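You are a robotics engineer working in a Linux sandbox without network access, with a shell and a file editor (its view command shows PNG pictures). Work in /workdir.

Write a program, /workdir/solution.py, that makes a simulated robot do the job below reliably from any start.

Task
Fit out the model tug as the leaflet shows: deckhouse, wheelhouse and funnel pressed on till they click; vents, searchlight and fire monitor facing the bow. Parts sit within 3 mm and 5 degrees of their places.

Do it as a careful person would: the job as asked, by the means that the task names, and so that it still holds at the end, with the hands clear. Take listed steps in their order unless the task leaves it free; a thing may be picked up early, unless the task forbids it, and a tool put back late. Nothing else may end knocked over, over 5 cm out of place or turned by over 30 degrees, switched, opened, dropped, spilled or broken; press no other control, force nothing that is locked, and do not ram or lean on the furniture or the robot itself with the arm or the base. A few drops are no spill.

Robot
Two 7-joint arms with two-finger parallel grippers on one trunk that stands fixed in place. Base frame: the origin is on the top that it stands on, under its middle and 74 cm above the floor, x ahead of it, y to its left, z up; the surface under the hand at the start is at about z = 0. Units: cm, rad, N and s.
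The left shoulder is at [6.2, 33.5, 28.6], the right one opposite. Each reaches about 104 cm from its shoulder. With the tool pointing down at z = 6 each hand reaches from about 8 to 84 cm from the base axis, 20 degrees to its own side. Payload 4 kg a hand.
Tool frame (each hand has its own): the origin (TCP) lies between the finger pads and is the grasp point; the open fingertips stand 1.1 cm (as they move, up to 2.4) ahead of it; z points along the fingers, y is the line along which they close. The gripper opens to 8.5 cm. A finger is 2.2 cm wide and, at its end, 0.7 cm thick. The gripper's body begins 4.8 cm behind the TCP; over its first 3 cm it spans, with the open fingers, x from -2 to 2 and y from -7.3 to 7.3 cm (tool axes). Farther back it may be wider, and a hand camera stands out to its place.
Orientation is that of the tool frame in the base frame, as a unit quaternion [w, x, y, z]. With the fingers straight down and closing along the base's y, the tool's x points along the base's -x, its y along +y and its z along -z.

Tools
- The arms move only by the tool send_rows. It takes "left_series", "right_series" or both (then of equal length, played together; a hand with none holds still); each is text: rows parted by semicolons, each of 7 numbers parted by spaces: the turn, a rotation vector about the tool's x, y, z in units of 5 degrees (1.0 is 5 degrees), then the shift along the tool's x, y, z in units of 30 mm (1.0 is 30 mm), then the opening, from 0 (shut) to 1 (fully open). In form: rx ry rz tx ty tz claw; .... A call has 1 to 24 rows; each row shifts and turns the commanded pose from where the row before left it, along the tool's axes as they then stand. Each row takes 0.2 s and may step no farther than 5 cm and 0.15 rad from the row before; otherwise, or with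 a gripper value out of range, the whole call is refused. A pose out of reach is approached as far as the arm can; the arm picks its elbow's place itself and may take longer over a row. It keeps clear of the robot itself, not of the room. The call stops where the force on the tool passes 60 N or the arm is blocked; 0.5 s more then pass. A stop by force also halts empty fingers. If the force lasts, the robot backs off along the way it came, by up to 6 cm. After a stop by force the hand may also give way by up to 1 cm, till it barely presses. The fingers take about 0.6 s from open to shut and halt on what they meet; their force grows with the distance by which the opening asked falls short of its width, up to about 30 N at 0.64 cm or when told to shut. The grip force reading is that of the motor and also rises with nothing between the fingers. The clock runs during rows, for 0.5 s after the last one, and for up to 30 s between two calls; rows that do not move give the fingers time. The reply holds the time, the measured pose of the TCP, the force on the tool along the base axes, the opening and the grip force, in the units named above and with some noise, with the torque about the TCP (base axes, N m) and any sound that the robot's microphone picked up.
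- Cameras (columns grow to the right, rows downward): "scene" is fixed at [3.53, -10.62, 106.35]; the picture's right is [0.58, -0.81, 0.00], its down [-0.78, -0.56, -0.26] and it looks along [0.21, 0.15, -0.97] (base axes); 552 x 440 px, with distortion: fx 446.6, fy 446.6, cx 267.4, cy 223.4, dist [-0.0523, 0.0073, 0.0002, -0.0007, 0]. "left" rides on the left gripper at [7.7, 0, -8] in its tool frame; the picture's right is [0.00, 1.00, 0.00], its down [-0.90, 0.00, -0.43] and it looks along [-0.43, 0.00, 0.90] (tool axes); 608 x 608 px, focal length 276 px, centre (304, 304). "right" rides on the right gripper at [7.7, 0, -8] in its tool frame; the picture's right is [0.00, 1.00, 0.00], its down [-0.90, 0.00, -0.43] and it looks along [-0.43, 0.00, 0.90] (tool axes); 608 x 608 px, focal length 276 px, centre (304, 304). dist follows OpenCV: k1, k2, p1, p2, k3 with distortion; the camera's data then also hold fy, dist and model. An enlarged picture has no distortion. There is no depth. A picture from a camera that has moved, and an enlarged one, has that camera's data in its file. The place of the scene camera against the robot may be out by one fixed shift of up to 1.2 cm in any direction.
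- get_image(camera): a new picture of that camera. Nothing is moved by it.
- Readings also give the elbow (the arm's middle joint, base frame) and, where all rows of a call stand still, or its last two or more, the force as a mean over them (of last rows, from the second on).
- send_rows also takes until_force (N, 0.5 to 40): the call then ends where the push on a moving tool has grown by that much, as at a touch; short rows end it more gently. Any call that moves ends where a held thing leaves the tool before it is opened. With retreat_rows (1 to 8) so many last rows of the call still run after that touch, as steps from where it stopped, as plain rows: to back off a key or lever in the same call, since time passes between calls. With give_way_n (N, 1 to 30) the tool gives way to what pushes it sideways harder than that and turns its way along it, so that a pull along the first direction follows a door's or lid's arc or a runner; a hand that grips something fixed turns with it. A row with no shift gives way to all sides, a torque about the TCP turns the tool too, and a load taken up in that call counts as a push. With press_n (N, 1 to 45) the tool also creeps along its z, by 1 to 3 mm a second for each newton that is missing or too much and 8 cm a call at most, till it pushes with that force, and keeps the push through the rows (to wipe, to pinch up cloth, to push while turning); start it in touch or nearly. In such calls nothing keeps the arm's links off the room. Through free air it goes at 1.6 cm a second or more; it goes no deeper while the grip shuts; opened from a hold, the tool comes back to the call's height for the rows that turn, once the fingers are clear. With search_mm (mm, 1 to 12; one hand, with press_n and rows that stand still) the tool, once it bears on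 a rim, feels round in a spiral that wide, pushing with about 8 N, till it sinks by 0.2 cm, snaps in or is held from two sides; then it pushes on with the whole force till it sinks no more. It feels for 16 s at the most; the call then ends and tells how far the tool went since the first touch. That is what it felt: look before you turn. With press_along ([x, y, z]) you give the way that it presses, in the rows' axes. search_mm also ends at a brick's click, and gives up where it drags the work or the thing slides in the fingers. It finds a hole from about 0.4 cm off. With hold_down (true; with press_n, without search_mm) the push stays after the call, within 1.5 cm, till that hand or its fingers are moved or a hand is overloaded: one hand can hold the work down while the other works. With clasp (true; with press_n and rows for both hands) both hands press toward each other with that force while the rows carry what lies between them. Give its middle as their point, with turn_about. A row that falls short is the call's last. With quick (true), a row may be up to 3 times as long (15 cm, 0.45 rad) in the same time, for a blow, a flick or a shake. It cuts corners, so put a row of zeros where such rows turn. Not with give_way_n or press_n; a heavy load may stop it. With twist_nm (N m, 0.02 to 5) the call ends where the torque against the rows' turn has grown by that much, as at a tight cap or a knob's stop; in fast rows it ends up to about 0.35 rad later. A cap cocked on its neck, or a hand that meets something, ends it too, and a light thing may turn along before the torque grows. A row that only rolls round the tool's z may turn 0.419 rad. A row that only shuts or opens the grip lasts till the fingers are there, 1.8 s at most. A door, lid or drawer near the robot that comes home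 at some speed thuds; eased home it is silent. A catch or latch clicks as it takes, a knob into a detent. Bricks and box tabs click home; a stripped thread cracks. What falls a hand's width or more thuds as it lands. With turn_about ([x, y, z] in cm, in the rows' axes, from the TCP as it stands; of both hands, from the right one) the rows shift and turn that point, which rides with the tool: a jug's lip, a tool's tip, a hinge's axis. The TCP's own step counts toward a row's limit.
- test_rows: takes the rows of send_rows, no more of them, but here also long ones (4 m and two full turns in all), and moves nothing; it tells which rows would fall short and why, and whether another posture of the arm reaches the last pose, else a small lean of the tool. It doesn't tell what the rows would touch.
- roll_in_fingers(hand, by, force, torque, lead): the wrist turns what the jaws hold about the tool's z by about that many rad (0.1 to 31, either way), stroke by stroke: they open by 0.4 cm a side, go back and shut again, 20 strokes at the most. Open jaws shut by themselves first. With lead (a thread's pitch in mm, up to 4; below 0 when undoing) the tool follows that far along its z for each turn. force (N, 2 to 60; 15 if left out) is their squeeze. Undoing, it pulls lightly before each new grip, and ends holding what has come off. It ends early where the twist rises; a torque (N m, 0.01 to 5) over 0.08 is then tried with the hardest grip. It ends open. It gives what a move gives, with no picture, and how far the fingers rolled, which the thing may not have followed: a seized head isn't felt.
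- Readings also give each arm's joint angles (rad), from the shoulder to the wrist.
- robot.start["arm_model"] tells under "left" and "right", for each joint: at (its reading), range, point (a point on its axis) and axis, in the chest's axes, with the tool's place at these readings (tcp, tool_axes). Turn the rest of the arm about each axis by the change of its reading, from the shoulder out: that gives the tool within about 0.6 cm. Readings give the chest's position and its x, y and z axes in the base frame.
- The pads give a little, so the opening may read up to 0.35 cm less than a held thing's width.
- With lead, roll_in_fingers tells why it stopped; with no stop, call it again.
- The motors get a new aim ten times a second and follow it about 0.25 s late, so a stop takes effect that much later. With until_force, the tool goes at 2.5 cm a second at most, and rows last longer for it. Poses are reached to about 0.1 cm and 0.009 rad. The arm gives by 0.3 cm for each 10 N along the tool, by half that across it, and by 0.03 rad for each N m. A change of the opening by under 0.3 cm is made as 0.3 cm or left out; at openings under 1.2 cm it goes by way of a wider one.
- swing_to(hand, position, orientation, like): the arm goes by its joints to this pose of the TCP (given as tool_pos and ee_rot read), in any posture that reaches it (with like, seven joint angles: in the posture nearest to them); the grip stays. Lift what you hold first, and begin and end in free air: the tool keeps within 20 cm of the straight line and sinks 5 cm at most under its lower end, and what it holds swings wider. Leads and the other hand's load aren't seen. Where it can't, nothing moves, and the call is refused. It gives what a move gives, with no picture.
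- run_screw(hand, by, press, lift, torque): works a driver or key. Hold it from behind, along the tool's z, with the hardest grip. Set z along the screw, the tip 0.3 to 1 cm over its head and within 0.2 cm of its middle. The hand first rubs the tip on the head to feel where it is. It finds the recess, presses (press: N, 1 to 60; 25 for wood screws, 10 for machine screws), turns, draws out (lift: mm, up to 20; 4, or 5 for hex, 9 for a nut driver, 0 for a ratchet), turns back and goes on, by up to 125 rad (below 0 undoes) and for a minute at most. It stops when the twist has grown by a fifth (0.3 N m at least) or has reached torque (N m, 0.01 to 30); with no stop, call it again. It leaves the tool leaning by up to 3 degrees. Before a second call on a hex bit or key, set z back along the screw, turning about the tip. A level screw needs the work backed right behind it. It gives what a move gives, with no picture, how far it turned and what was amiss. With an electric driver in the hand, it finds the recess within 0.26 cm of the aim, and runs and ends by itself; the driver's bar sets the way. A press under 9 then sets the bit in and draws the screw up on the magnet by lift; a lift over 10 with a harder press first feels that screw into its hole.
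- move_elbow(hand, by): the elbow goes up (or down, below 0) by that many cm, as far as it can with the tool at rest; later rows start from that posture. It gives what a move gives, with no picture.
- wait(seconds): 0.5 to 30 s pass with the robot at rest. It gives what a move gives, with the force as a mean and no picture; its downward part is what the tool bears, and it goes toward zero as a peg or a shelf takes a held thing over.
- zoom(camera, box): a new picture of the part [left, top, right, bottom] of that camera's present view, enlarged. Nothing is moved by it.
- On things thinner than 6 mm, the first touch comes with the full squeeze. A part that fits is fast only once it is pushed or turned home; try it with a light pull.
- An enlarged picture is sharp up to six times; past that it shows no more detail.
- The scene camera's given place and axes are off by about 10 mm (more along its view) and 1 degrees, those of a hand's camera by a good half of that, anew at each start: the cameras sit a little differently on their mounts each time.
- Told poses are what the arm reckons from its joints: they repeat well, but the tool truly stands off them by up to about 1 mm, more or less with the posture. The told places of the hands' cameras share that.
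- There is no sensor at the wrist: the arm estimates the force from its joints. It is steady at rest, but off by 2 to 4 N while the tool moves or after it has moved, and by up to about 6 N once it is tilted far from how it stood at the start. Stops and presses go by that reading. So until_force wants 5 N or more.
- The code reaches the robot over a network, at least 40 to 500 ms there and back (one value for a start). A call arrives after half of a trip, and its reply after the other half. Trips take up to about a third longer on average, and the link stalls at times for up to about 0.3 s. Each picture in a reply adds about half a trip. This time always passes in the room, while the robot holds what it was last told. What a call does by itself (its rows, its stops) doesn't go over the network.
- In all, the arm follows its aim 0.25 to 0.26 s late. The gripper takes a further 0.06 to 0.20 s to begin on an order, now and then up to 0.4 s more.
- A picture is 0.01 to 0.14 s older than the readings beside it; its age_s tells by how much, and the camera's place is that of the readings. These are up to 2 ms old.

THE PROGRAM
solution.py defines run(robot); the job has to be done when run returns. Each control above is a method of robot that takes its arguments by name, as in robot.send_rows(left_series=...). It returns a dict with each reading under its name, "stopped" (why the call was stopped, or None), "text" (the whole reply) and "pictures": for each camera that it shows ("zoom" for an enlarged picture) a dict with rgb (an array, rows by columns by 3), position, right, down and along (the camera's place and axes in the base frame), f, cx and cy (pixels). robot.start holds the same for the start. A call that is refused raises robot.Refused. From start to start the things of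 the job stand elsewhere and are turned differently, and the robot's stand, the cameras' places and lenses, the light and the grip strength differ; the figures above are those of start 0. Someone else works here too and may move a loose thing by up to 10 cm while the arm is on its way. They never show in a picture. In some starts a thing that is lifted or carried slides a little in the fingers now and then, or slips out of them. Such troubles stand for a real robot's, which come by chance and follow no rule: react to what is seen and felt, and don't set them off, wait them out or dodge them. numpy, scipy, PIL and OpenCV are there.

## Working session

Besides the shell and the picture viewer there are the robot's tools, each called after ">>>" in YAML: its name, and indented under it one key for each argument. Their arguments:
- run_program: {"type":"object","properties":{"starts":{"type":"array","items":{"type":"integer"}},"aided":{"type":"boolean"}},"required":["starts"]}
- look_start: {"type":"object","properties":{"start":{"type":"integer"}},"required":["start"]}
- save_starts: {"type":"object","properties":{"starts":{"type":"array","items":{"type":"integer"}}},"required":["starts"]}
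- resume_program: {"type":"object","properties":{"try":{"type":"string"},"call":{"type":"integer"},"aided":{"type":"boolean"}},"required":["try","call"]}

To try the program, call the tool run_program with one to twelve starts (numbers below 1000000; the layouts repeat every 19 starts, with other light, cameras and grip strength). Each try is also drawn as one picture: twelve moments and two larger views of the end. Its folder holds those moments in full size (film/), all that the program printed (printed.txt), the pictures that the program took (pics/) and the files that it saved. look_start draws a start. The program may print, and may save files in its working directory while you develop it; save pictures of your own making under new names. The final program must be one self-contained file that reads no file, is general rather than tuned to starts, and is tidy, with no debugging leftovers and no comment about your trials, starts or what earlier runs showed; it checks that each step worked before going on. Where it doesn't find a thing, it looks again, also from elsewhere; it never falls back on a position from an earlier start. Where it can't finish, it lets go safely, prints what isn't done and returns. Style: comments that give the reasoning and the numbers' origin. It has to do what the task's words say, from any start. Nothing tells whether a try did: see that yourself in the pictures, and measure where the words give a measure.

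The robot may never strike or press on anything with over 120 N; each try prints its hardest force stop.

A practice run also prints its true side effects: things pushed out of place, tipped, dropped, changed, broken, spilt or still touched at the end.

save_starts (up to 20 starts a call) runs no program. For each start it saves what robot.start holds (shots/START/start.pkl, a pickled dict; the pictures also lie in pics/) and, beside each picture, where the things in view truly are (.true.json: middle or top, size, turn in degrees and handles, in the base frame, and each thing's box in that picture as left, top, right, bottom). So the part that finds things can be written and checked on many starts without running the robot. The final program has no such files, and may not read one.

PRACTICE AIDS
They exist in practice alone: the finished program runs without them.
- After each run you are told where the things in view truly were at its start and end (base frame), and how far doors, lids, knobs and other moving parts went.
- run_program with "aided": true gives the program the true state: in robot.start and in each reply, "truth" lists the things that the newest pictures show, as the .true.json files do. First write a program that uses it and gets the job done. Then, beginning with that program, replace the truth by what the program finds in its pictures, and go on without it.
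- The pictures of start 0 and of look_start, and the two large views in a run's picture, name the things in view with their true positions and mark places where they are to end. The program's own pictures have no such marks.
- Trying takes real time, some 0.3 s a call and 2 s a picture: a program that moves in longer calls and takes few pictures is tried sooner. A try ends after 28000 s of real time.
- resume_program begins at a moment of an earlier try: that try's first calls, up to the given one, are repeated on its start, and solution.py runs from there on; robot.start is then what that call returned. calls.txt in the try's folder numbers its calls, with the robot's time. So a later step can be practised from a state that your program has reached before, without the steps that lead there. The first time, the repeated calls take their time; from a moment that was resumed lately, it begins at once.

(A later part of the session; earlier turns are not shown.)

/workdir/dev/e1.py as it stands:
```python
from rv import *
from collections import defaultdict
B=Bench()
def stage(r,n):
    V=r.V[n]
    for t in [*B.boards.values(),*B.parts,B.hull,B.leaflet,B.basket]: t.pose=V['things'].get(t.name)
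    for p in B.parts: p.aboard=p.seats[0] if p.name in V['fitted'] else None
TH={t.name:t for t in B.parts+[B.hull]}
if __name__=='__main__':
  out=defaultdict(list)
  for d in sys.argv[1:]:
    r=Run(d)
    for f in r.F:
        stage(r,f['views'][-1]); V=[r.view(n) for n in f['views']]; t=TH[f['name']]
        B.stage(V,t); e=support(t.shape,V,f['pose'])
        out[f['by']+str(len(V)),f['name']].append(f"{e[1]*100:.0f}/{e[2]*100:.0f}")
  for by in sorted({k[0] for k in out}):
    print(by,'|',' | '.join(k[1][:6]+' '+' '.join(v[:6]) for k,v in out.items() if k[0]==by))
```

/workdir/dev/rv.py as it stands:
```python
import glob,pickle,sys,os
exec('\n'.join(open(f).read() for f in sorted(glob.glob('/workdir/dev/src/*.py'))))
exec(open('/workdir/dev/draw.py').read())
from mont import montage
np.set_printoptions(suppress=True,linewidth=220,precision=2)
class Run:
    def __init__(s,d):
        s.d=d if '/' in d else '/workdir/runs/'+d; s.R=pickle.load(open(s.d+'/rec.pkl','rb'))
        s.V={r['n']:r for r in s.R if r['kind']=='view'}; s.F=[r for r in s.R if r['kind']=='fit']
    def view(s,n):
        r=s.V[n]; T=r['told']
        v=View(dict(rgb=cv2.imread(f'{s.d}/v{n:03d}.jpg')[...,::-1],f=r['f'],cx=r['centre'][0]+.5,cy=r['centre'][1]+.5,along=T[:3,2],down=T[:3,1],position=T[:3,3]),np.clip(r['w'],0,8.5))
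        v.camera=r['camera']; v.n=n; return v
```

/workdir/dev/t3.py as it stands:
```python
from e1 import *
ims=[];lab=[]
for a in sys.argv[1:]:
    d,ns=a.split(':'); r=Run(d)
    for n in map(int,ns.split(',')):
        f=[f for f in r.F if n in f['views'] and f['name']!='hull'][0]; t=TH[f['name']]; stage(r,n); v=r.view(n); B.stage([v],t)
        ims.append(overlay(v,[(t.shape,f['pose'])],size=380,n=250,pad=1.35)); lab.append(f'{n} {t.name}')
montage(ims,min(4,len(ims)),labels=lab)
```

View /tmp/a.png

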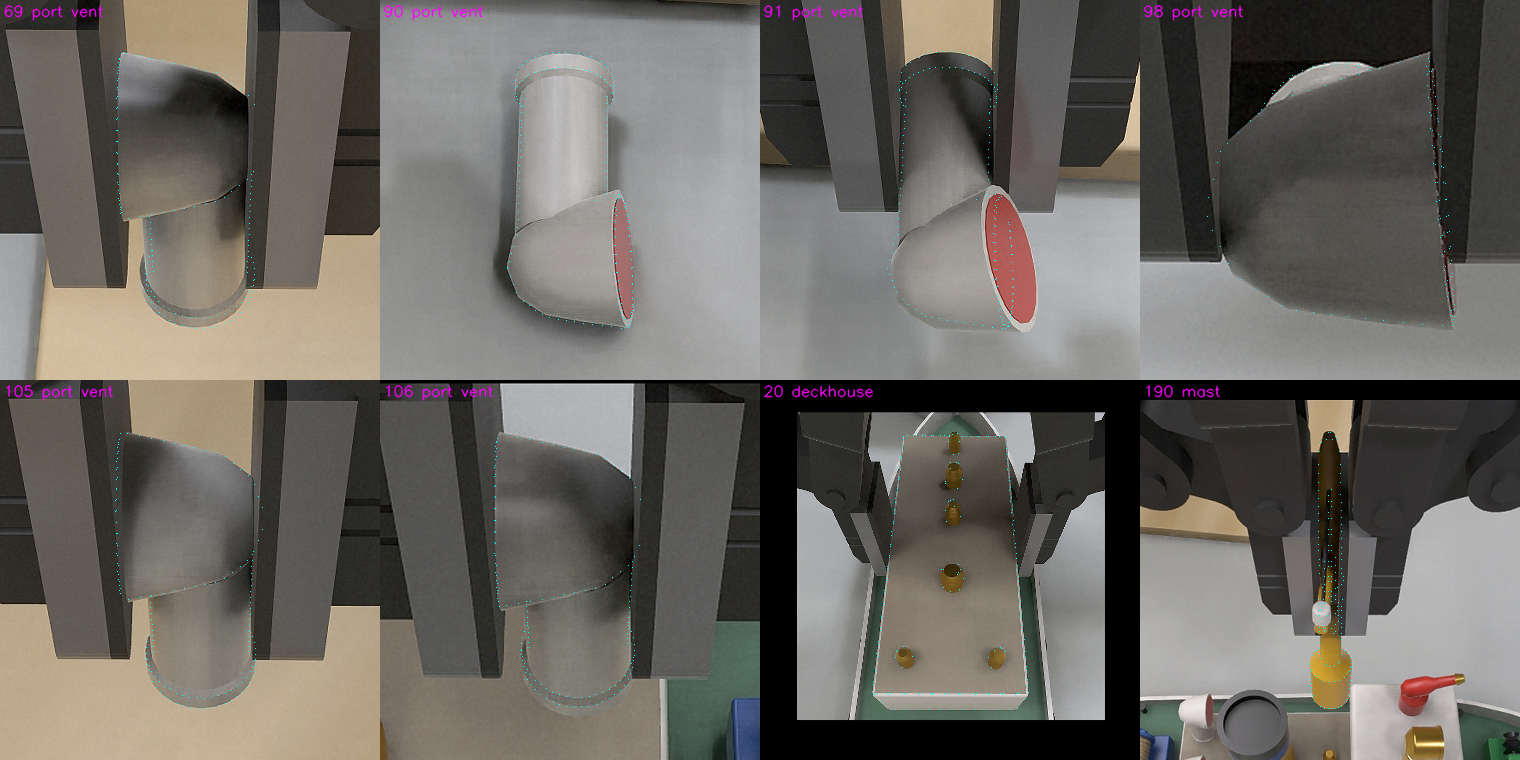

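```bash
cd /workdir/dev; ./lg 014_start190 | grep "take winch\|take windl"; sed -i 's/size=380,n=250,pad=1.35/size=380,n=int(os.environ.get("N",250)),pad=float(os.environ.get("PAD",1.3))/' t3.py; N=400 PAD=1.08 python3 t3.py 014_start190:59,60,61,55 014_start194:38,43,50,51; grep -A5 "def winch" models.txt; cat opt.py | head -50
```

```text
 take windlass v[28] 6:99/96/100 c=[15.77 -24. 0.88] t116 y-167 TRUE d=[0 0 0.] t117 y14
 take windlass v[35] 12:76/89/100 c=[47.98 -35.96 0.86] t118 y-63 TRUE d=[0 0 0.] t117 y-62
 take windlass v[42] 13:86/85/100 c=[34.34 -29.16 1.91] t0 y-30 TRUE d=[0 0.1 0] t0 y150
 take winch v[52] 4:61/81/100 c=[33.17 12.34 1.16] t104 y-99 TRUE d=[0 0.1 0.] t104 y-101
 take winch v[59] 5:66/72/100 c=[33.89 25.87 2.06] t104 y-2 TRUE d=[0.1 0 0.] t104 y0
 take winch v[66] 7:59/95/100 c=[44.94 25.01 1.4] t0 y-90 TRUE d=[0.1 0 0] t0 y-90
def winch():
    side = [("blue", turned([(~0.9, ~1.1), (~0.9, ~1.3)], (0, 0, ~1.9), Y)),
            ("blue", box(~0.5, (~1.33, ~1.62), (0.7, ~2.1), 0.12))]
    return [("blue", box(~1.29, ~1.79, (0, ~0.98))), ("rope", rod((0, -1.2, 1.9), (0, 1.2, 1.9), ~0.7)),
            ("blue", turned([(~0.2, ~-1.66), (~0.2, ~1.66)], (0, 0, 1.9), Y, 12))] + both_sides(side)

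from rv import *
import re
from scipy.spatial import cKDTree
txt=open('models.txt').read()
blocks={re.match(r'def (\w+)',b).group(1):b for b in re.split(r'\n\n\n',txt.strip())}
exec(blocks['peg'].replace('~',''))
NUM=r'~(-?[\d.]+)'
def values(n): return np.array([float(x) for x in re.findall(NUM,blocks[n])])
def subst(n,vals,fmt='{:.6f}'):
    it=iter(vals); return re.sub(NUM,lambda m:fmt.format(next(it)),blocks[n])
class Light(Shape):
    def _skin_samples(s,h): return np.array([[0,0,0,0,0,1.]])
def build(n,vals=None,cls=Shape,spacing=0.1):
    g=dict(globals()); exec(subst(n,values(n) if vals is None else vals),g); r=g[n]()
    return cls(*r,spacing=spacing) if isinstance(r,tuple) else cls(r,spacing=spacing)
def posefit(sh,T,V,reaches=(.5,.3,.2,.1,.06),nuis=.02):
    def place(x): return [shift([*x[6+2*i:8+2*i],0])@inv(v.camera)@nudged(T,x,sh.centre) for i,v in enumerate(V)]
    x=fit([(sh,v) for v in V],place,([.5,.5,1e-4,1e-5,1e-5,.2] if T[2,2]>.9999 else [.5]*3+[.2]*3)+[nuis]*(2*len(V)),reaches,600)
    return nudged(T,x,sh.centre),place(x),x
def optimise(n,groups,rounds=3,reach=(.12,.08,.05),count=800):
    v0=values(n); vals=v0.copy()
    for rd in range(rounds):
        sh=build(n,vals,Light); obs=[]
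        for gi,g in enumerate(groups):
            g[0],Ms,x=posefit(sh,g[0],g[1])
            for v,M in zip(g[1],Ms):
                m=EdgeMatch(sh,v,M,reach[rd],count)
                if m.length: obs.append((gi,m,M))
        def resid(s2):
            out=[]
            for gi,m,M in obs:
                eye=inv(M)[:3,3]; e=s2.edges; f=[((eye-e[:,:3])*e[:,k:k+3]).sum(1)>=0 for k in (6,9)]
                e=e[(f[0]!=f[1])|(f[0]&((e[:,6:9]*e[:,9:12]).sum(1)<np.cos(38*DEG)))]
                d,i=cKDTree(e[:,:3]).query(m.points,4); c=e[i]; w=m.points[:,None]-c[...,:3]
                t=np.clip((w*c[...,3:6]).sum(2),-c[...,12]/2-.005,c[...,12]/2+.005); foot=c[...,:3]+t[...,None]*c[...,3:6]
                foot=foot[np.arange(len(foot)),norm(foot-m.points[:,None],axis=2).argmin(1)]
                out.append(((m.view.pixels(apply(M,foot))-m.origins)*m.normals).sum(1)/m.scale)
            return np.concatenate(out)
        h=0.002
        J=np.column_stack([resid(build(n,vals+h*e,Light))/h for e in np.eye(len(vals))]); J[np.abs(J)>2.5]=0
        N=len(J); Jp=np.zeros((N,6*len(groups)+3*len(obs))); r=[];w=[];k=0
        for oi,(gi,m,M) in enumerate(obs):
            L=len(m.points)
            for j in range(6): Jp[k:k+L,6*gi+j]=m.offsets(nudged(M,np.eye(6)[j]*1e-4))/1e-4/m.scale
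            for j in range(3): Jp[k:k+L,6*len(groups)+3*oi+j]=m.offsets(shift(np.eye(3)[j]*1e-4)@M)/1e-4/m.scale
            g_,f_=m.pull(np.zeros(L),m.reach*.45); r.append(g_/m.scale); w.append(f_/(f_+.3)*min(1,m.scale/60)); k+=L
        r=np.concatenate(r); w=np.concatenate(w)/0.03**2
        A=np.hstack([J,Jp]); sp=np.r_[[.04]*len(vals),np.concatenate([[1,1,1e-4,1e-5,1e-5,1] if g[0][2,2]>.9999 else [1]*6 for g in groups]),[.02]*3*len(obs)]
        d=np.linalg.solve(A.T@(A*w[:,None])+np.diag(sp**-2.),A.T@(w*r)-np.r_[(vals-v0)/.04**2,np.zeros(Jp.shape[1])])
        vals=vals+d[:len(vals)]
```

View /tmp/a.png

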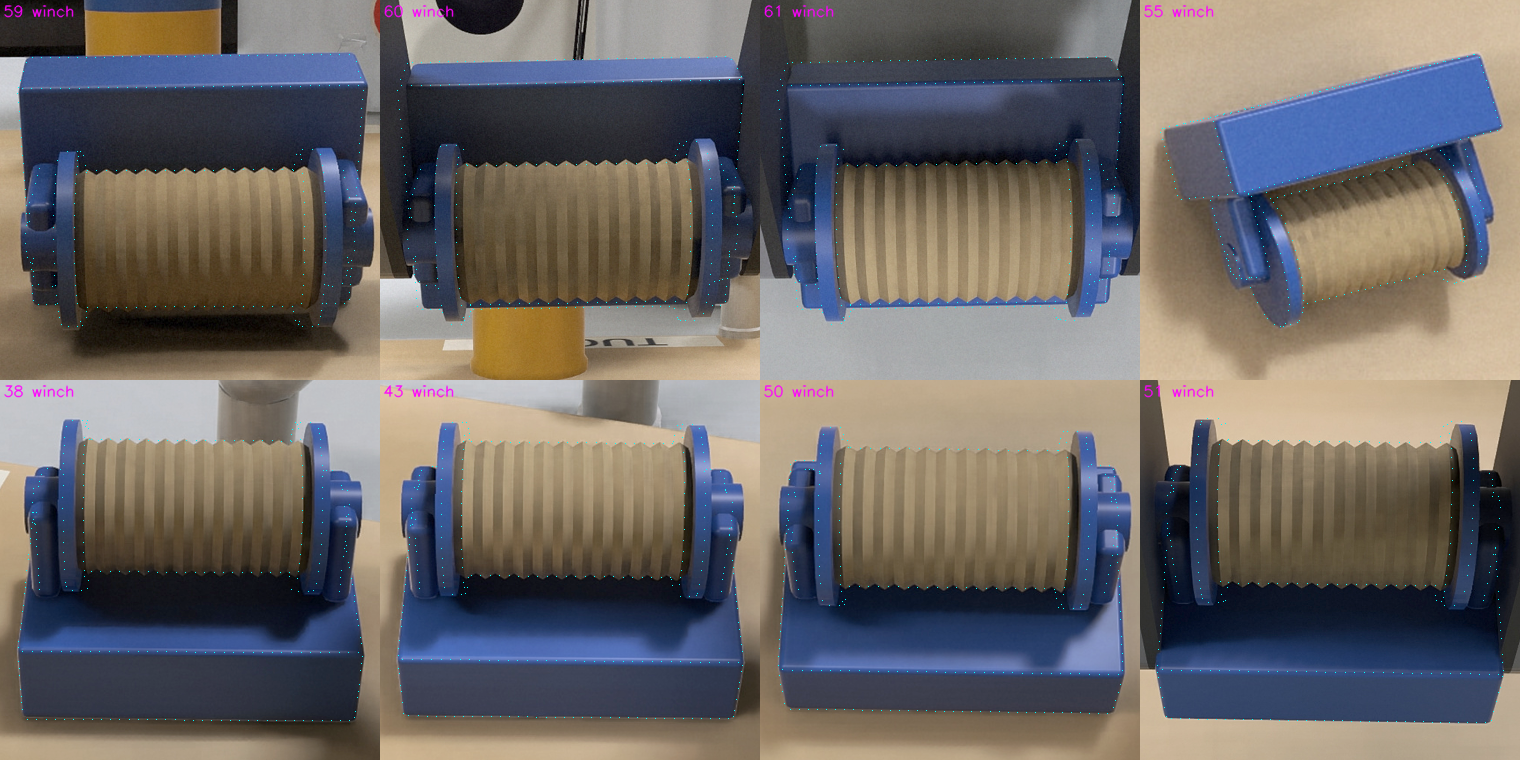

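```bash
cd /workdir/dev; ls -la . src; wc -l src/*; cat mk.py; cat src/10_geometry.py; cat src/25_robot.py
```

```text
.:
total 3996
drwxr-xr-x 3 agent agent    4096 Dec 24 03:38 .
drwxr-xr-x 8 agent agent    4096 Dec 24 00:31 ..
-rw-r--r-- 1 agent agent    5086 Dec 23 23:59 base0.py
-rw-r--r-- 1 agent agent    1202 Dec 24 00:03 cal0.py
-rw-r--r-- 1 agent agent   12597 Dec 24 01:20 cal19.pkl
-rw-r--r-- 1 agent agent    1606 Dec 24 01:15 cal19.py
-rw-r--r-- 1 agent agent     457 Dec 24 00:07 cal7.pkl
-rw-r--r-- 1 agent agent     457 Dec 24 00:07 cal7b.pkl
-rw-r--r-- 1 agent agent   43073 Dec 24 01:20 cams.pkl
-rw-r--r-- 1 agent agent 3817679 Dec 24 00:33 col.pkl
-rw-r--r-- 1 agent agent    1582 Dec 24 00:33 col.py
-rw-r--r-- 1 agent agent    1685 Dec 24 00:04 draw.py
-rw-r--r-- 1 agent agent     771 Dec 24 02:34 e1.py
-rw-r--r-- 1 agent agent     827 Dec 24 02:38 e2.py
-rw-r--r-- 1 agent agent    1498 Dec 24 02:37 e3.py
-rw-r--r-- 1 agent agent     409 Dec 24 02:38 e4.py
-rw-r--r-- 1 agent agent   16111 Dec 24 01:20 furn.pkl
-rw-r--r-- 1 agent agent    2024 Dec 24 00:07 joint.py
-rwxr-xr-x 1 agent agent     287 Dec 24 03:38 lg
-rw-r--r-- 1 agent agent    1819 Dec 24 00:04 meas.py
-rw-r--r-- 1 agent agent     420 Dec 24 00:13 mk.py
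-rw-r--r-- 1 agent agent    8940 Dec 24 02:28 models.txt
-rw-r--r-- 1 agent agent    7248 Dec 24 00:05 models0.txt
-rw-r--r-- 1 agent agent    1054 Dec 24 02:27 models_head.txt
-rw-r--r-- 1 agent agent     529 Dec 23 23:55 mont.py
-rw-r--r-- 1 agent agent   16144 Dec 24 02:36 old_70_job.txt
-rw-r--r-- 1 agent agent    3752 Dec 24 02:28 opt.py
-rw-r--r-- 1 agent agent     766 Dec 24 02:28 opt2.py
-rw-r--r-- 1 agent agent    1313 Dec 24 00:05 opt7.py
-rw-r--r-- 1 agent agent    2011 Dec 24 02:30 p1.py
-rw-r--r-- 1 agent agent     747 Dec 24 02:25 rv.py
-rw-r--r-- 1 agent agent    1974 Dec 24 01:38 s1.py
-rw-r--r-- 1 agent agent    1206 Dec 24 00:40 s2.py
drwxr-xr-x 2 agent agent    4096 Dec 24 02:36 src
-rw-r--r-- 1 agent agent    1142 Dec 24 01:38 sv.py
-rw-r--r-- 1 agent agent     957 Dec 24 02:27 t1.py
-rw-r--r-- 1 agent agent     769 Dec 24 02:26 t2.py
-rw-r--r-- 1 agent agent     451 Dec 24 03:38 t3.py
-rw-r--r-- 1 agent agent     429 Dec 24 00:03 tools.py
-rw-r--r-- 1 agent agent    8013 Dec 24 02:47 x_debug.py
-rw-r--r-- 1 agent agent    1657 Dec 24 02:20 x_exp.py
-rw-r--r-- 1 agent agent     746 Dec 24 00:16 x_room.py
-rw-r--r-- 1 agent agent    2295 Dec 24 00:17 x_survey.py

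src:
total 128
drwxr-xr-x 2 agent agent  4096 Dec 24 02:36 .
drwxr-xr-x 3 agent agent  4096 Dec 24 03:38 ..
-rw-r--r-- 1 agent agent 12018 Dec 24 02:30 10_geometry.py
-rw-r--r-- 1 agent agent  9664 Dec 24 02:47 20_models.py
-rw-r--r-- 1 agent agent  2337 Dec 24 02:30 25_robot.py
-rw-r--r-- 1 agent agent  9309 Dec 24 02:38 30_view.py
-rw-r--r-- 1 agent agent 13526 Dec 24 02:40 40_search.py
-rw-r--r-- 1 agent agent  9791 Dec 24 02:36 50_arm.py
-rw-r--r-- 1 agent agent  8152 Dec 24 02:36 55_kit.py
-rw-r--r-- 1 agent agent 14209 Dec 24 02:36 60_plan.py
-rw-r--r-- 1 agent agent 12393 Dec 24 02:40 70_scout.py
-rw-r--r-- 1 agent agent 12147 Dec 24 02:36 80_job.py
   254 src/10_geometry.py
   169 src/20_models.py
    42 src/25_robot.py
   172 src/30_view.py
   245 src/40_search.py
   185 src/50_arm.py
   152 src/55_kit.py
   263 src/60_plan.py
   218 src/70_scout.py
   274 src/80_job.py
  1974 total
import sys,glob,re
def models():
    return open('/workdir/dev/models_head.txt').read()+'\n\n'+open('/workdir/dev/models.txt').read().replace('~','').strip()+'\n'
if __name__=='__main__':
    open('/workdir/dev/src/20_models.py','w').write(models())
    parts=[open(f).read().strip() for f in sorted(glob.glob('/workdir/dev/src/*.py'))+sys.argv[1:]]
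    open('/workdir/solution.py','w').write('\n\n\n'.join(parts)+'\n')
import heapq
import itertools
from collections import Counter, namedtuple
from functools import cached_property, lru_cache

import cv2
import numpy as np
from numpy.lib.stride_tricks import sliding_window_view
from scipy.sparse import csr_matrix
from scipy.spatial import ConvexHull
from scipy.spatial.distance import cdist
from scipy.spatial.transform import Rotation

# ---------------------------------------------------------------- poses
# A pose is a 4 x 4 matrix. Lengths are in cm and angles in rad.

X, Y, Z = np.eye(3)
DEG = np.pi / 180
inv, norm = np.linalg.inv, np.linalg.norm


def shift(vector):
    pose = np.eye(4)
    pose[:3, 3] = vector
    return pose


def turn(rotation_vector):
    pose = np.eye(4)
    pose[:3, :3] = cv2.Rodrigues(np.array(rotation_vector, float))[0]
    return pose


def frame(x, y, z, origin=(0, 0, 0)):
    pose = np.eye(4)
    pose[:3] = np.column_stack([x, y, z, origin])
    return pose


def apply(pose, points):
    return points @ pose[:3, :3].T + pose[:3, 3]


def unit(vectors):
    return vectors / np.maximum(norm(vectors, axis=-1, keepdims=True), 1e-9)


def angle(a, b):
    return float(np.arccos(np.clip(unit(a) @ unit(b), -1, 1)))


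def turn_between(first, second):
    """The rotation vector, in base axes, that takes the first pose's axes to the second's."""
    return Rotation.from_matrix(second[:3, :3] @ first[:3, :3].T).as_rotvec()


def tip_onto(a, b):
    """The smallest turn that takes the direction a to the direction b."""
    axis = np.cross(a, b)
    if norm(axis) < 1e-6:
        axis = np.cross(a, X if abs(a[0]) < 0.9 else Y)
    return turn(unit(axis) * angle(a, b))


def about(point, rotation):
    return shift(point) @ rotation @ shift(-np.asarray(point))


def nudged(pose, step, pivot=(0, 0, 0)):
    """The pose shifted by step[:3] and turned by step[3:] about a pivot, all in its own axes."""
    change = turn(step[3:6])
    change[:3, 3] = step[:3] + pivot - change[:3, :3] @ pivot
    return pose @ change


def directions(count):
    """Directions spread evenly over the sphere, on a golden-angle spiral."""
    z = 1 - (2 * np.arange(count) + 1) / count
    around = np.arange(count) * np.pi * (3 - np.sqrt(5))
    return np.column_stack([np.sqrt(1 - z * z) * np.cos(around), np.sqrt(1 - z * z) * np.sin(around), z])


VIEWPOINTS = directions(120)


def grid(*axes):
    return np.stack(np.meshgrid(*axes, indexing="ij"), -1).reshape(-1, len(axes)).astype(float)


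def sparse(points, cell):
    """One of the points in each cell of a grid."""
    return points[np.unique(np.round(points / cell), axis=0, return_index=True)[1]]


# ---------------------------------------------------------------- shapes
# A shape is a union of convex solids, each given by its colour and its corner points.

def box(x, y, z, rounding=0.0):
    """Corner points of a box. A span is (low, high), or one number for +-number."""
    spans = np.array([(-s, s) if np.isscalar(s) else s for s in (x, y, z)], float)
    if not rounding:
        return grid(*spans)
    ball = unit(grid(*[(-1, -0.41, 0, 0.41, 1)] * 3)) * rounding
    return (grid(*(spans + [rounding, -rounding]))[:, None] + ball).reshape(-1, 3)


def turned(profile, at=(0, 0, 0), axis=Z, sides=24):
    """Points of a solid of revolution. The profile lists (radius, distance along the axis)."""
    around = np.arange(sides) * 2 * np.pi / sides
    points = np.array([(r * np.cos(a), r * np.sin(a), h) for r, h in profile for a in around])
    return apply(shift(at) @ tip_onto(Z, np.array(axis, float)), points)


def rod(start, end, radius, sides=24):
    along = np.subtract(end, start)
    return turned([(radius, 0), (radius, norm(along))], start, along, sides)


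def both_sides(solids):
    """The solids together with their mirror images in the plane y = 0."""
    return solids + [(colour, points * [1, -1, 1]) for colour, points in solids]


class Shape:
    """What a thing looks like and what room it takes, in its own frame.

    Solids whose colour is None only take room and hide what is behind them; lines are extra
    polylines along which a picture shows an edge.
    """

    def __init__(self, solids, lines=(), spacing=0.1):
        hulls = [ConvexHull(points) for _, points in solids]
        faces = [np.unique(hull.equations.round(5), axis=0) for hull in hulls]
        self.spacing = spacing
        self.planes = np.vstack(faces).astype(np.float32)
        self.plane_counts = np.array([len(f) for f in faces])
        self.solid_centres = np.array([(hull.min_bound + hull.max_bound) / 2 for hull in hulls])
        self.solid_radii = np.array([norm(hull.points - centre, axis=1).max()
                                     for hull, centre in zip(hulls, self.solid_centres)])
        self.solids = [hull.points[hull.vertices] for hull in hulls]
        points = np.vstack(self.solids)
        self.corners = points[ConvexHull(points).vertices]
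        self.centre, self.half_size = (points.max(0) + points.min(0)) / 2, (points.max(0) - points.min(0)) / 2
        self.radius = norm(points - self.centre, axis=1).max()

        edges = [self._edge_samples(hull) for hull, (colour, _) in zip(hulls, solids) if colour]
        edges += [self._line_samples(np.array(line[:-1], float), np.array(line[1:], float),
                                     np.zeros((len(line) - 1, 6))) for line in lines]
        edges = np.vstack(edges + [np.zeros((0, 13))])
        self.edges = edges[self.distance(edges[:, :3]) > -0.015]

        skins = [self._skin_samples(hull) for hull in hulls]
        colours = np.repeat([COLOUR_NAMES.index(c) if c else -1 for c, _ in solids], [len(s) for s in skins])
        skin = np.vstack(skins)
        outer = self.distance(skin[:, :3] + 0.01 * skin[:, 3:]) > 0
        self.skin, self.skin_normals, self.skin_colours = skin[outer, :3], skin[outer, 3:], colours[outer]
        self.cloud = np.vstack([sparse(points, spacing), sparse(np.vstack([self.edges[:, :3], self.skin]), 2 * spacing)])

    def _line_samples(self, starts, ends, normals):
        """Rows of point, tangent, the two faces' normals and the length that the row stands for."""
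        lengths = norm(ends - starts, axis=1)
        counts = np.maximum(np.round(lengths / self.spacing), 1).astype(int)
        line = np.repeat(np.arange(len(counts)), counts)
        share = (np.arange(len(line)) - (np.cumsum(counts) - counts)[line] + 0.5) / counts[line]
        along = (ends - starts)[line]
        return np.column_stack([starts[line] + share[:, None] * along, unit(along), normals[line],
                                (lengths / counts)[line]])

    def _edge_samples(self, hull):
        face, corner = np.nonzero(hull.neighbors > np.arange(len(hull.neighbors))[:, None])
        normals = np.hstack([hull.equations[face, :3], hull.equations[hull.neighbors[face, corner], :3]])
        bent = (normals[:, :3] * normals[:, 3:]).sum(1) < 0.99999
        starts, ends = (hull.points[hull.simplices[face, (corner + k) % 3]] for k in (1, 2))
        return self._line_samples(starts[bent], ends[bent], normals[bent])

    def _skin_samples(self, hull):
        """Rows of point and normal, spread evenly over a solid."""
        triangles = hull.points[hull.simplices]
        areas = norm(np.cross(triangles[:, 1] - triangles[:, 0], triangles[:, 2] - triangles[:, 0]), axis=1) / 2
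        count = int(areas.sum() / self.spacing ** 2) + 1
        face = np.searchsorted(np.cumsum(areas), (np.arange(count) + 0.5) / count * areas.sum())
        weights = np.random.default_rng(0).dirichlet([1, 1, 1], count)
        return np.hstack([(triangles[face] * weights[:, :, None]).sum(1), hull.equations[face, :3]])

    def _planes_of(self, chosen):
        counts = self.plane_counts[chosen]
        return self.planes[np.repeat(chosen, self.plane_counts)], np.cumsum(counts) - counts

    def distance(self, points, limit=3.0):
        """How far points lie outside the shape (below 0: inside), up to a limit; never too much."""
        result = np.full(len(points), limit)
        tested = np.flatnonzero((np.abs(points - self.centre) < self.half_size + limit).all(1))
        near = cdist(self.solid_centres, points[tested]) < self.solid_radii[:, None] + limit
        ends = np.cumsum(self.plane_counts)
        for solid in np.flatnonzero(near.any(1)):
            planes, chosen = self.planes[ends[solid] - self.plane_counts[solid]:ends[solid]], tested[near[solid]]
            result[chosen] = np.minimum(result[chosen], (points[chosen] @ planes[:, :3].T + planes[:, 3]).max(1))
        return result

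    def hides(self, points, eye, grow=-0.012):
        """Which points the shape hides from an eye. It is shrunk a little, so as not to hide its own skin."""
        rays = unit(points - eye)
        centres = self.solid_centres - eye
        miss = (centres ** 2).sum(1) - (rays @ centres.T) ** 2
        near = miss < (self.solid_radii + 2 * max(grow, 0)) ** 2
        hidden, tested = np.zeros(len(points), bool), near.any(1)
        if tested.any():
            planes, firsts = self._planes_of(near.any(0))
            outside = (planes[:, :3] @ eye + planes[:, 3] - grow).astype(np.float32)
            approach = (eye - points[tested]).astype(np.float32) @ planes[:, :3].T + np.float32(1e-12)
            crossing = outside / approach
            enter = np.maximum.reduceat(np.where(approach > 0, crossing, 0), firsts, axis=1)
            leave = np.minimum.reduceat(np.where(approach > 0, 1, crossing), firsts, axis=1)
            hidden[tested] = (np.maximum(enter, 0) < np.minimum(leave, 1)).any(1)
        return hidden

    def outline(self, eye, count):
        """Up to count points on the edges that an eye sees, their tangents, and those edges' length."""
        points, first, second = self.edges[:, :3], self.edges[:, 6:9], self.edges[:, 9:12]
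        facing = [((eye - points) * normal).sum(1) >= 0 for normal in (first, second)]
        crease = (first * second).sum(1) < np.cos(38 * DEG)
        edges = self.edges[(facing[0] != facing[1]) | (crease & facing[0])]
        # Drawn by the length that the eye sees, so that edges seen end-on count for little.
        lengths = np.cumsum(edges[:, 12] * norm(np.cross(edges[:, 3:6], unit(eye - edges[:, :3])), axis=1))
        edges = edges[np.searchsorted(lengths, (np.arange(count) + 0.5) / count * lengths[-1])]
        edges = edges[~self.hides(edges[:, :3], eye)]
        return edges[:, :3], edges[:, 3:6], lengths[-1] * len(edges) / count

    def face(self, eye, count):
        """Up to count points on the skin that an eye sees, their colours, and the area that it sees."""
        seen = np.maximum((self.skin_normals * unit(eye - self.skin)).sum(1), 0) * (self.skin_colours >= 0)
        areas = np.cumsum(seen)
        chosen = np.searchsorted(areas, (np.arange(count) + 0.5) / count * areas[-1])
        chosen = chosen[~self.hides(self.skin[chosen], eye)]
        return self.skin[chosen], self.skin_colours[chosen], areas[-1] * self.spacing ** 2 * len(chosen) / count

    @cached_property
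    def templates(self):
        """For each of the VIEWPOINTS, rows of point, tangent, colour (-1 for an edge) and weight."""
        templates = np.zeros((len(VIEWPOINTS), 96, 8), np.float32)
        for rows, viewpoint in zip(templates, VIEWPOINTS):
            eye = self.centre + 60 * viewpoint
            edges, tangents, length = self.outline(eye, 64)
            skin, colours, area = self.face(eye, 32)
            rows[:, :3], rows[:, 6] = self.centre, -1
            rows[:len(edges), :6], rows[:len(edges), 7] = np.hstack([edges, tangents]), length / max(len(edges), 1)
            rows = rows[64:64 + len(skin)]
            rows[:, :3], rows[:, 6], rows[:, 7] = skin, colours, area / max(len(skin), 1)
        # On average an outline weighs 1 and the colours half that; a side that shows more weighs more.
        templates[:, :64, 7] /= templates[:, :64, 7].sum(1).mean()
        templates[:, 64:, 7] /= templates[:, 64:, 7].sum(1).mean() * 2
        return templates


# ---------------------------------------------------------------- the robot's own shape

# The hand camera in the tool frame, as the robot's description gives it.
MOUNT = frame(Y, unit(np.array([-0.902, 0, -0.431])), unit(np.array([-0.431, 0, 0.902])), (7.7, 0, -8))
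DOWN = frame(-X, Y, -Z)
FULLY_OPEN, PAD_HALF_WIDTH, PAD_LENGTH = 8.5, 1.1, 3.8
BACK_WALL, RIGHT_WALL = 67, -59  # x and y that the hands keep within: the room's walls lie just beyond


def fingertip(opening):
    """How far the fingertips stand ahead of the TCP: they swing on 5.7 cm links, from 2.4 to 1.1 cm."""
    return np.sqrt(5.7 ** 2 - (opening / 2 - 0.63) ** 2) - 3.3


@lru_cache(None)
def hand_body():
    """Palm, wrist and camera in the tool frame: from the description, and as the other hand's camera shows them."""
    solids = [np.vstack([box(1.5, 1.8, (-5, -4.8)), box(2.0, 4.4, (-11, -7.5))]), rod((0, 0, -9.8), (0, 0, -35), 4.3, 12),
              box((-6.0, -3.0), 2.1, (-12.5, -8.0)), box((3.5, 9.4), 4.8, (-17.5, -13.2)),
              apply(MOUNT, box(1.6, 1.6, (-3.2, -0.2)))]
    return Shape([(None, points) for points in solids], spacing=0.5)


@lru_cache(None)
def gripper(opening, whole=True):
    """The hand, or its fingers alone."""
    y, z = opening / 2, fingertip(opening)
    swing = opening / FULLY_OPEN
    knuckle = box(1.45, (y, y + 3.2), (z - 5.9, z - 4.3))
    elbow = box(1.6, (4.0, 6.2 + 1.1 * swing), (-7.3 - 2.1 * swing, -6.0 - 2.1 * swing))
    finger = [box(PAD_HALF_WIDTH, (y, y + 0.7), (z - PAD_LENGTH, z)), box(0.8, (y + 0.6, y + 1.32), (z - 4.4, z - 0.6)),
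              np.vstack([knuckle, box(1.4, (y, y + 1.4), (z - 4.3, z - 3.7))]), np.vstack([knuckle, elbow]),
              np.vstack([box(2.0, (y, y + 1.4), (z - 6, z - 5.5)), box(2.0, (0.6, 2.0), (-8.5, -7.5))])]
    body = hand_body().solids if whole else []
    return Shape(both_sides([(None, points) for points in finger]) + [(None, points) for points in body], spacing=0.5)


def trunk():
    """The post between the arms and the arms' feet, in the base frame."""
    solids = [rod((-2, 0, 0), (-2, 0, 7), 5.3, 12), box((-12, 6.4), 2.9, (6.5, 11.2)), rod((-2, 0, 10), (-8, 0, 60), 2.3, 12),
              rod((6, 33, 0), (6, 33, 34), 5.5, 12), rod((6, -33, 0), (6, -33, 34), 5.5, 12)]
    return Shape([(None, points) for points in solids], spacing=0.5)
```

```bash
cd /workdir/dev; cat models_head.txt; cat models.txt
```

```text
# ---------------------------------------------------------------- the kit and what stands round it
# The measures were taken from enlarged pictures. Each part's frame has its origin in the middle of
# its underside, and x to the bow once the part is fitted.

# How red and how yellow a colour is for its lightness, how far off that may be, and the range of
# its lightness as a share of the picture's.
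COLOURS = {"white": (0.03, 0.05, 0.2, 0.4, 9), "grey": (0.06, 0.11, 0.17, 0.4, 9), "black": (0, 0.05, 0.35, 0.01, 0.5),
           "brown": (0.5, 0.5, 0.28, 0.1, 1.3), "orange": (0.7, 0.65, 0.35, 0.1, 9), "red": (1.05, 0.62, 0.58, 0.05, 9),
           "yellow": (0.35, 0.76, 0.28, 0.1, 9), "brass": (0.35, 0.72, 0.3, 0.05, 9), "green": (-0.5, 0.16, 0.33, 0.05, 9),
           "blue": (-0.18, -0.52, 0.42, 0.05, 9), "rope": (0.16, 0.3, 0.2, 0.2, 9), "deck": (-0.3, 0.05, 0.16, 0.1, 9),
           "wood": (0.17, 0.32, 0.15, 0.3, 9)}
COLOUR_NAMES = list(COLOURS)
DECK = 6.2  # the deck's height over the table
BOARD = 0.9  # the thickness of the boards
def peg(x, y, z, radius, height, colour="brass"):
    """All pegs end in the same cone."""
    return colour, turned([(radius, 0), (radius, height - 0.24), (radius - 0.11, height)], (x, y, z))


def deckhouse():
    side = [("brown", box((~-2.39, ~-1.51), (2.2, 2.33), (~-0.06, ~1.98))),
            ("orange", turned([(~0.43, 2.2), (0.43, 2.4)], (~-0.6, 0, ~1.27), Y))]
    for x in (~-4.79, ~-3.39, ~0.6, ~2, ~3.39, ~4.79):
        side += [("brass", turned([(~0.31, 2.2), (0.31, 2.33)], (x, 0, ~1.38), Y, 12)),
                 ("black", turned([(~0.2, 2.2), (0.2, 2.35)], (x, 0, 1.4), Y, 12))]
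    return [("white", box(~5.9, ~2.32, (0, ~2.4))), ("grey", box(~5.89, ~2.3, (2.3, ~2.4))),
            peg(~-4.88, ~1.39, 2.4, ~0.24, ~0.81), peg(~-4.88, ~-1.39, 2.4, 0.25, 0.8), peg(~-1.99, 0, 2.4, ~0.39, ~0.8),
            peg(~0.9, 0, 2.4, ~0.29, ~0.8), peg(~2.89, 0, 2.4, ~0.34, ~0.81), peg(~4.88, 0, 2.4, ~0.24, ~0.81)] + both_sides(side)


def windlass():
    profile = [(~0.51, ~0.6), (~0.27, ~0.8), (~0.51, ~1.01), (~0.38, ~1.09), (~0.17, ~1.19), (~0.39, ~1.5)]
    side = [("black", turned(pair, (0, 0, ~1.49), Y, 12)) for pair in zip(profile, profile[1:])]
    return [("green", box(~0.98, ~1.48, (0, ~0.97))), ("green", box(~0.5, ~0.4, (0.9, ~2.02), ~0.24)),
            ("black", rod((0, -0.6, 1.5), (0, 0.6, 1.5), ~0.19, 12))] + both_sides(side)


def winch():
    side = [("blue", turned([(~0.9, ~1.1), (~0.9, ~1.3)], (0, 0, ~1.9), Y)),
            ("blue", box(~0.5, (~1.33, ~1.62), (0.7, ~2.1), 0.12))]
    return [("blue", box(~1.29, ~1.79, (0, ~0.98))), ("rope", rod((0, -1.2, 1.9), (0, 1.2, 1.9), ~0.7)),
            ("blue", turned([(~0.2, ~-1.66), (~0.2, ~1.66)], (0, 0, 1.9), Y, 12))] + both_sides(side)


def lifeboat():
    # Frames from the middle to one end: y, half beam, and the heights of keel, gunwale and cover.
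    frames = [(0, ~1.01, ~0.61, ~1.67, ~1.82), (~1, ~0.89, ~0.68, ~1.67, ~1.87), (~1.68, ~0.61, ~0.88, ~1.66, ~1.9),
              (~2.29, ~0.2, ~1.07, ~1.67, ~1.9), (~2.5, 0.04, ~1.23, ~1.66, ~2.04)]
    frames += [(-y, *rest) for y, *rest in frames[1:]]
    arc = np.linspace(0, np.pi, 9)
    planking = [(b * np.cos(a), y, g - (g - k) * np.sin(a)) for y, b, k, g, _ in frames for a in arc]
    cover = [(b * np.cos(a), y, g + (c - g) * np.sin(a)) for y, b, _, g, c in frames for a in arc]
    return [("brown", box(~0.68, ~1.38, (0, ~0.95))), ("orange", np.array(planking)), ("white", np.array(cover))]


def flagstaff():
    return [("white", turned([(~0.54, 0), (~0.54, ~1.3), (~0.16, ~1.5)])),
            ("white", turned([(~0.15, 1.3), (~0.12, 5.2)], sides=12)),
            ("white", turned([(~0.21, ~5.28), (~0.11, ~5.48)], sides=12)),
            ("blue", box((~-1.9, -0.05), ~0.03, (~3.78, ~5.1))), ("white", box((~-1.35, ~-0.65), 0.06, (~4.21, ~4.7)))]


def vent():
    cowl = [(0.05, ~-0.6), (~0.35, ~-0.48), (~0.57, ~-0.2), (~0.67, 0.27), (~0.75, ~0.7)]
    mouth = {"at": (0, 0, ~2.44), "axis": X}
    return [("white", rod((0, 0, 0), (0, 0, ~0.21), ~0.58)), ("white", rod((0, 0, 0.05), (0, 0, 2.45), ~0.5)),
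            ("white", turned(cowl, **mouth)), ("red", turned([(0.69, 0.6), (0.72, 0.71)], **mouth))]


def funnel():
    bands = [("yellow", 0, ~0.15, ~1.37), ("yellow", 0.05, ~2.6, ~1.3), ("blue", 2.6, ~3.4, ~1.3),
             ("black", 3.4, 4.4, ~1.3), ("black", ~4.3, ~4.52, ~1.37)]
    return [(colour, rod(low * Z, high * Z, radius)) for colour, low, high, radius in bands]


def wheelhouse():
    side = [("white", box((~-1.62, ~-0.75), (1.8, ~1.94), (~0.11, ~2.14))),
            ("black", box((~-0.44, ~0.45), (1.8, 1.92), (~1.22, ~2.1))), ("black", box((~0.66, ~1.55), (1.8, 1.92), (~1.22, ~2.1))),
            ("black", box((1.8, 1.92), (~0.69, ~1.62), (~1.22, ~2.09)))]
    return [("brown", box(~1.9, ~1.9, (0, ~2.39), ~0.1)), ("black", box((1.8, 1.92), ~0.46, (1.2, 2.05))),
            peg(~-0.89, 0, 2.4, ~0.35, ~0.61), peg(~0.91, 0, 2.4, ~0.25, ~0.6)] + both_sides(side)


def roof():
    return [("white", box(~2.21, ~2.21, (0, ~1), ~0.23)),
            ("red", box((~0.3, ~1.22), (2.1, ~2.23), (~0.2, ~0.78))), ("green", box((~0.23, ~1.21), (~-2.22, -2.1), (~0.11, ~0.78))),
            peg(~0.31, ~1.19, 1.0, ~0.25, ~0.81), peg(~0.3, ~-1.21, 1.0, ~0.25, ~0.81)]


def monitor():
    barrel = {"at": (0, 0, ~1.62), "axis": (1, 0, ~0.46), "sides": 16}
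    return [("red", turned([(~0.55, 0), (~0.55, ~1.02), (0.22, ~1.38)])), ("red", rod((0, 0, 1.2), (0, 0, 1.7), ~0.28, 12)),
            ("red", turned([(~0.35, ~-0.43), (~0.36, ~0.39), (0.16, ~0.83)], **barrel)),
            ("red", turned([(~0.23, 0.45), (~0.18, 1.52)], **barrel)),
            ("brass", turned([(~0.23, ~1.5), (~0.15, ~1.81)], **barrel))]


def searchlight():
    drum = {"at": (0, 0, ~1.8), "axis": X}
    return [("brass", turned([(~0.55, 0), (~0.55, ~1), (0.19, ~1.11)])), ("brass", rod((0, 0, 1), (0, 0, 1.4), ~0.25, 12)),
            ("brass", turned([(~0.3, ~-0.65), (~0.6, ~-0.4), (0.6, 0.6)], **drum)),
            ("brass", turned([(~0.65, ~0.52), (~0.65, ~0.65)], **drum)),
            ("white", turned([(0.55, 0.6), (0.55, 0.655), (0.3, 0.71), (0.05, ~0.73)], **drum))]


def mast():
    side = [("white", turned([(~0.18, 7.3), (~0.17, ~7.7)], (0, ~1.9, 0), sides=12)),
            ("black", rod((0, ~1.79, ~7.34), (0, ~0.09, ~9.14), ~0.03, 10))]
    return [("yellow", turned([(~0.64, 0), (~0.64, ~2), (~0.31, ~2.38)])),
            ("yellow", turned([(~0.32, 2.2), (~0.26, 6), (~0.2, ~9.58), (~0.1, ~10.02)], sides=16)),
            ("white", turned([(~0.36, ~5.61), (~0.33, ~6.18)], sides=16)),
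            ("yellow", rod((0, ~-2.11, ~7.22), (0, ~2.11, ~7.21), ~0.12, 12))] + both_sides(side)


def hull():
    # The rail's outer top edge on the port side, from stern to bow.
    rail = np.array([(~-15.02, 0.1, ~6.88), (~-14.97, 0.9, ~6.87), (~-14.72, 1.65, ~6.93), (-14.3, ~2.34, ~6.88), (-13.6, ~2.91, ~6.84),
                     (-12.6, ~3.4, ~6.83), (-11.2, ~3.82, ~6.82), (-9.6, ~4.07, ~6.81), (-7.8, ~4.19, ~6.79), (-4, ~4.21, ~6.78),
                     (0, ~4.21, ~6.88), (3, ~4.21, ~6.98), (5, ~4.13, ~7.04), (7, ~3.88, ~7.14), (8.8, ~3.49, ~7.26),
                     (10.5, ~2.95, ~7.38), (11.9, ~2.35, ~7.47), (13.1, ~1.69, ~7.56), (14.1, ~0.97, ~7.63), (~14.96, 0.2, ~7.69)])
    inward = unit(np.cross(np.gradient(rail, axis=0), Z))
    inner, scupper = rail + ~0.21 * inward, (rail + ~0.08 * inward) * [1, 1, 0] + DECK * Z
    strips = np.stack([rail, inner, scupper, scupper - 0.1 * inward], 1)
    side = [(None, strips[i:i + 2].reshape(-1, 3)) for i in range(len(rail) - 1)]
    side += [peg(~-11.3, ~0.9, DECK, ~0.24, ~0.71), peg(~-7.9, ~1.1, DECK, ~0.24, ~0.7), peg(~10.1, ~0.7, DECK, ~0.24, ~0.72)]
    for x, y in ((~-8.9, ~3.53), (~-8.4, ~3.56), (~7.51, ~3.18), (~8.01, ~3.08)):
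        side += [("black", turned([(r, low), (r, high)], (x, y, DECK), sides=12))
                 for r, low, high in ((~0.15, 0, 0.6), (~0.21, 0.6, ~0.68))]
    deck = np.vstack([scupper, scupper * [1, -1, 1]])
    body = np.vstack([deck * [1.005, 1.02, 0.99], deck * [0.97, 1.02, 0.7], deck * [0.8, 0.5, 0.3]])
    solids = [("deck", np.vstack([deck, deck * [0.9, 0.9, 0.9]])), (None, body), (None, box(12.5, 5.0, (0, 1.6))),
              peg(~-3.6, 0, DECK, ~0.39, ~0.85), peg(~4.4, 0, DECK, ~0.29, ~0.86), peg(~-13.9, 0, DECK, ~0.24, ~0.86)] + both_sides(side)
    lines = [rail, inner, rail - ~0.11 * Z]
    return solids, lines + [line * [1, -1, 1] for line in lines]


def label():
    return [("white", box(3.5, (-10.75, -9.55), (0.8, BOARD)))]


def board(pegs):
    """It goes on below the table, so that nothing can be thought to lie under it."""
    return ([("wood", box(9.97, 10.97, (0, BOARD - 0.02))), (None, box(9.9, 10.9, (-3, 0.8)))] + label()
            + [peg(x, y, BOARD, 0.25, 0.7, "wood") for x, y in pegs])


def leaflet():
    """It leans back on a stand. From over the table only its lowest row of pictures is seen."""
    def on_sheet(*points):
        return np.array([(across, -9.65 + 0.579 * up, 0.816 * up) for across, up in points])

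    def sheet(top):
        corners = on_sheet((-21, 0.3), (21, 0.3), (21, top), (-21, top))
        return np.vstack([corners, corners + (0, 0.4, -0.25)])

    ruling = [on_sheet((x, 1.2), (x, 9.6)) for x in (-20, -12, -4, 4, 12, 20)] + [on_sheet((-20, 1.2), (20, 1.2))]
    stand = np.vstack([box(20.8, 9, (0, 0)), box(20.8, (3, 3), (15, 15))])
    return [("white", sheet(9.6)), (None, sheet(31.8)), (None, stand)], ruling


def basket():
    arc = (np.arange(21) + 0.5) * np.pi / 10
    rim = np.column_stack([np.sign(np.cos(arc)) * 19 + 3.5 * np.cos(arc), np.sign(np.sin(arc)) * 10.7 + 3.5 * np.sin(arc),
                           np.full(21, 8.6)])
    washing = rim * [0.85, 0.7, 1.55]
    wall = ("white", np.vstack([box(19, (13.7, 14.2), (8.6, 8.62)), box(19, (13, 13.5), (0, 0))]))
    return both_sides([wall]) + [(None, np.vstack([rim, rim * [0.97, 0.95, 0], washing]))], [rim]
```

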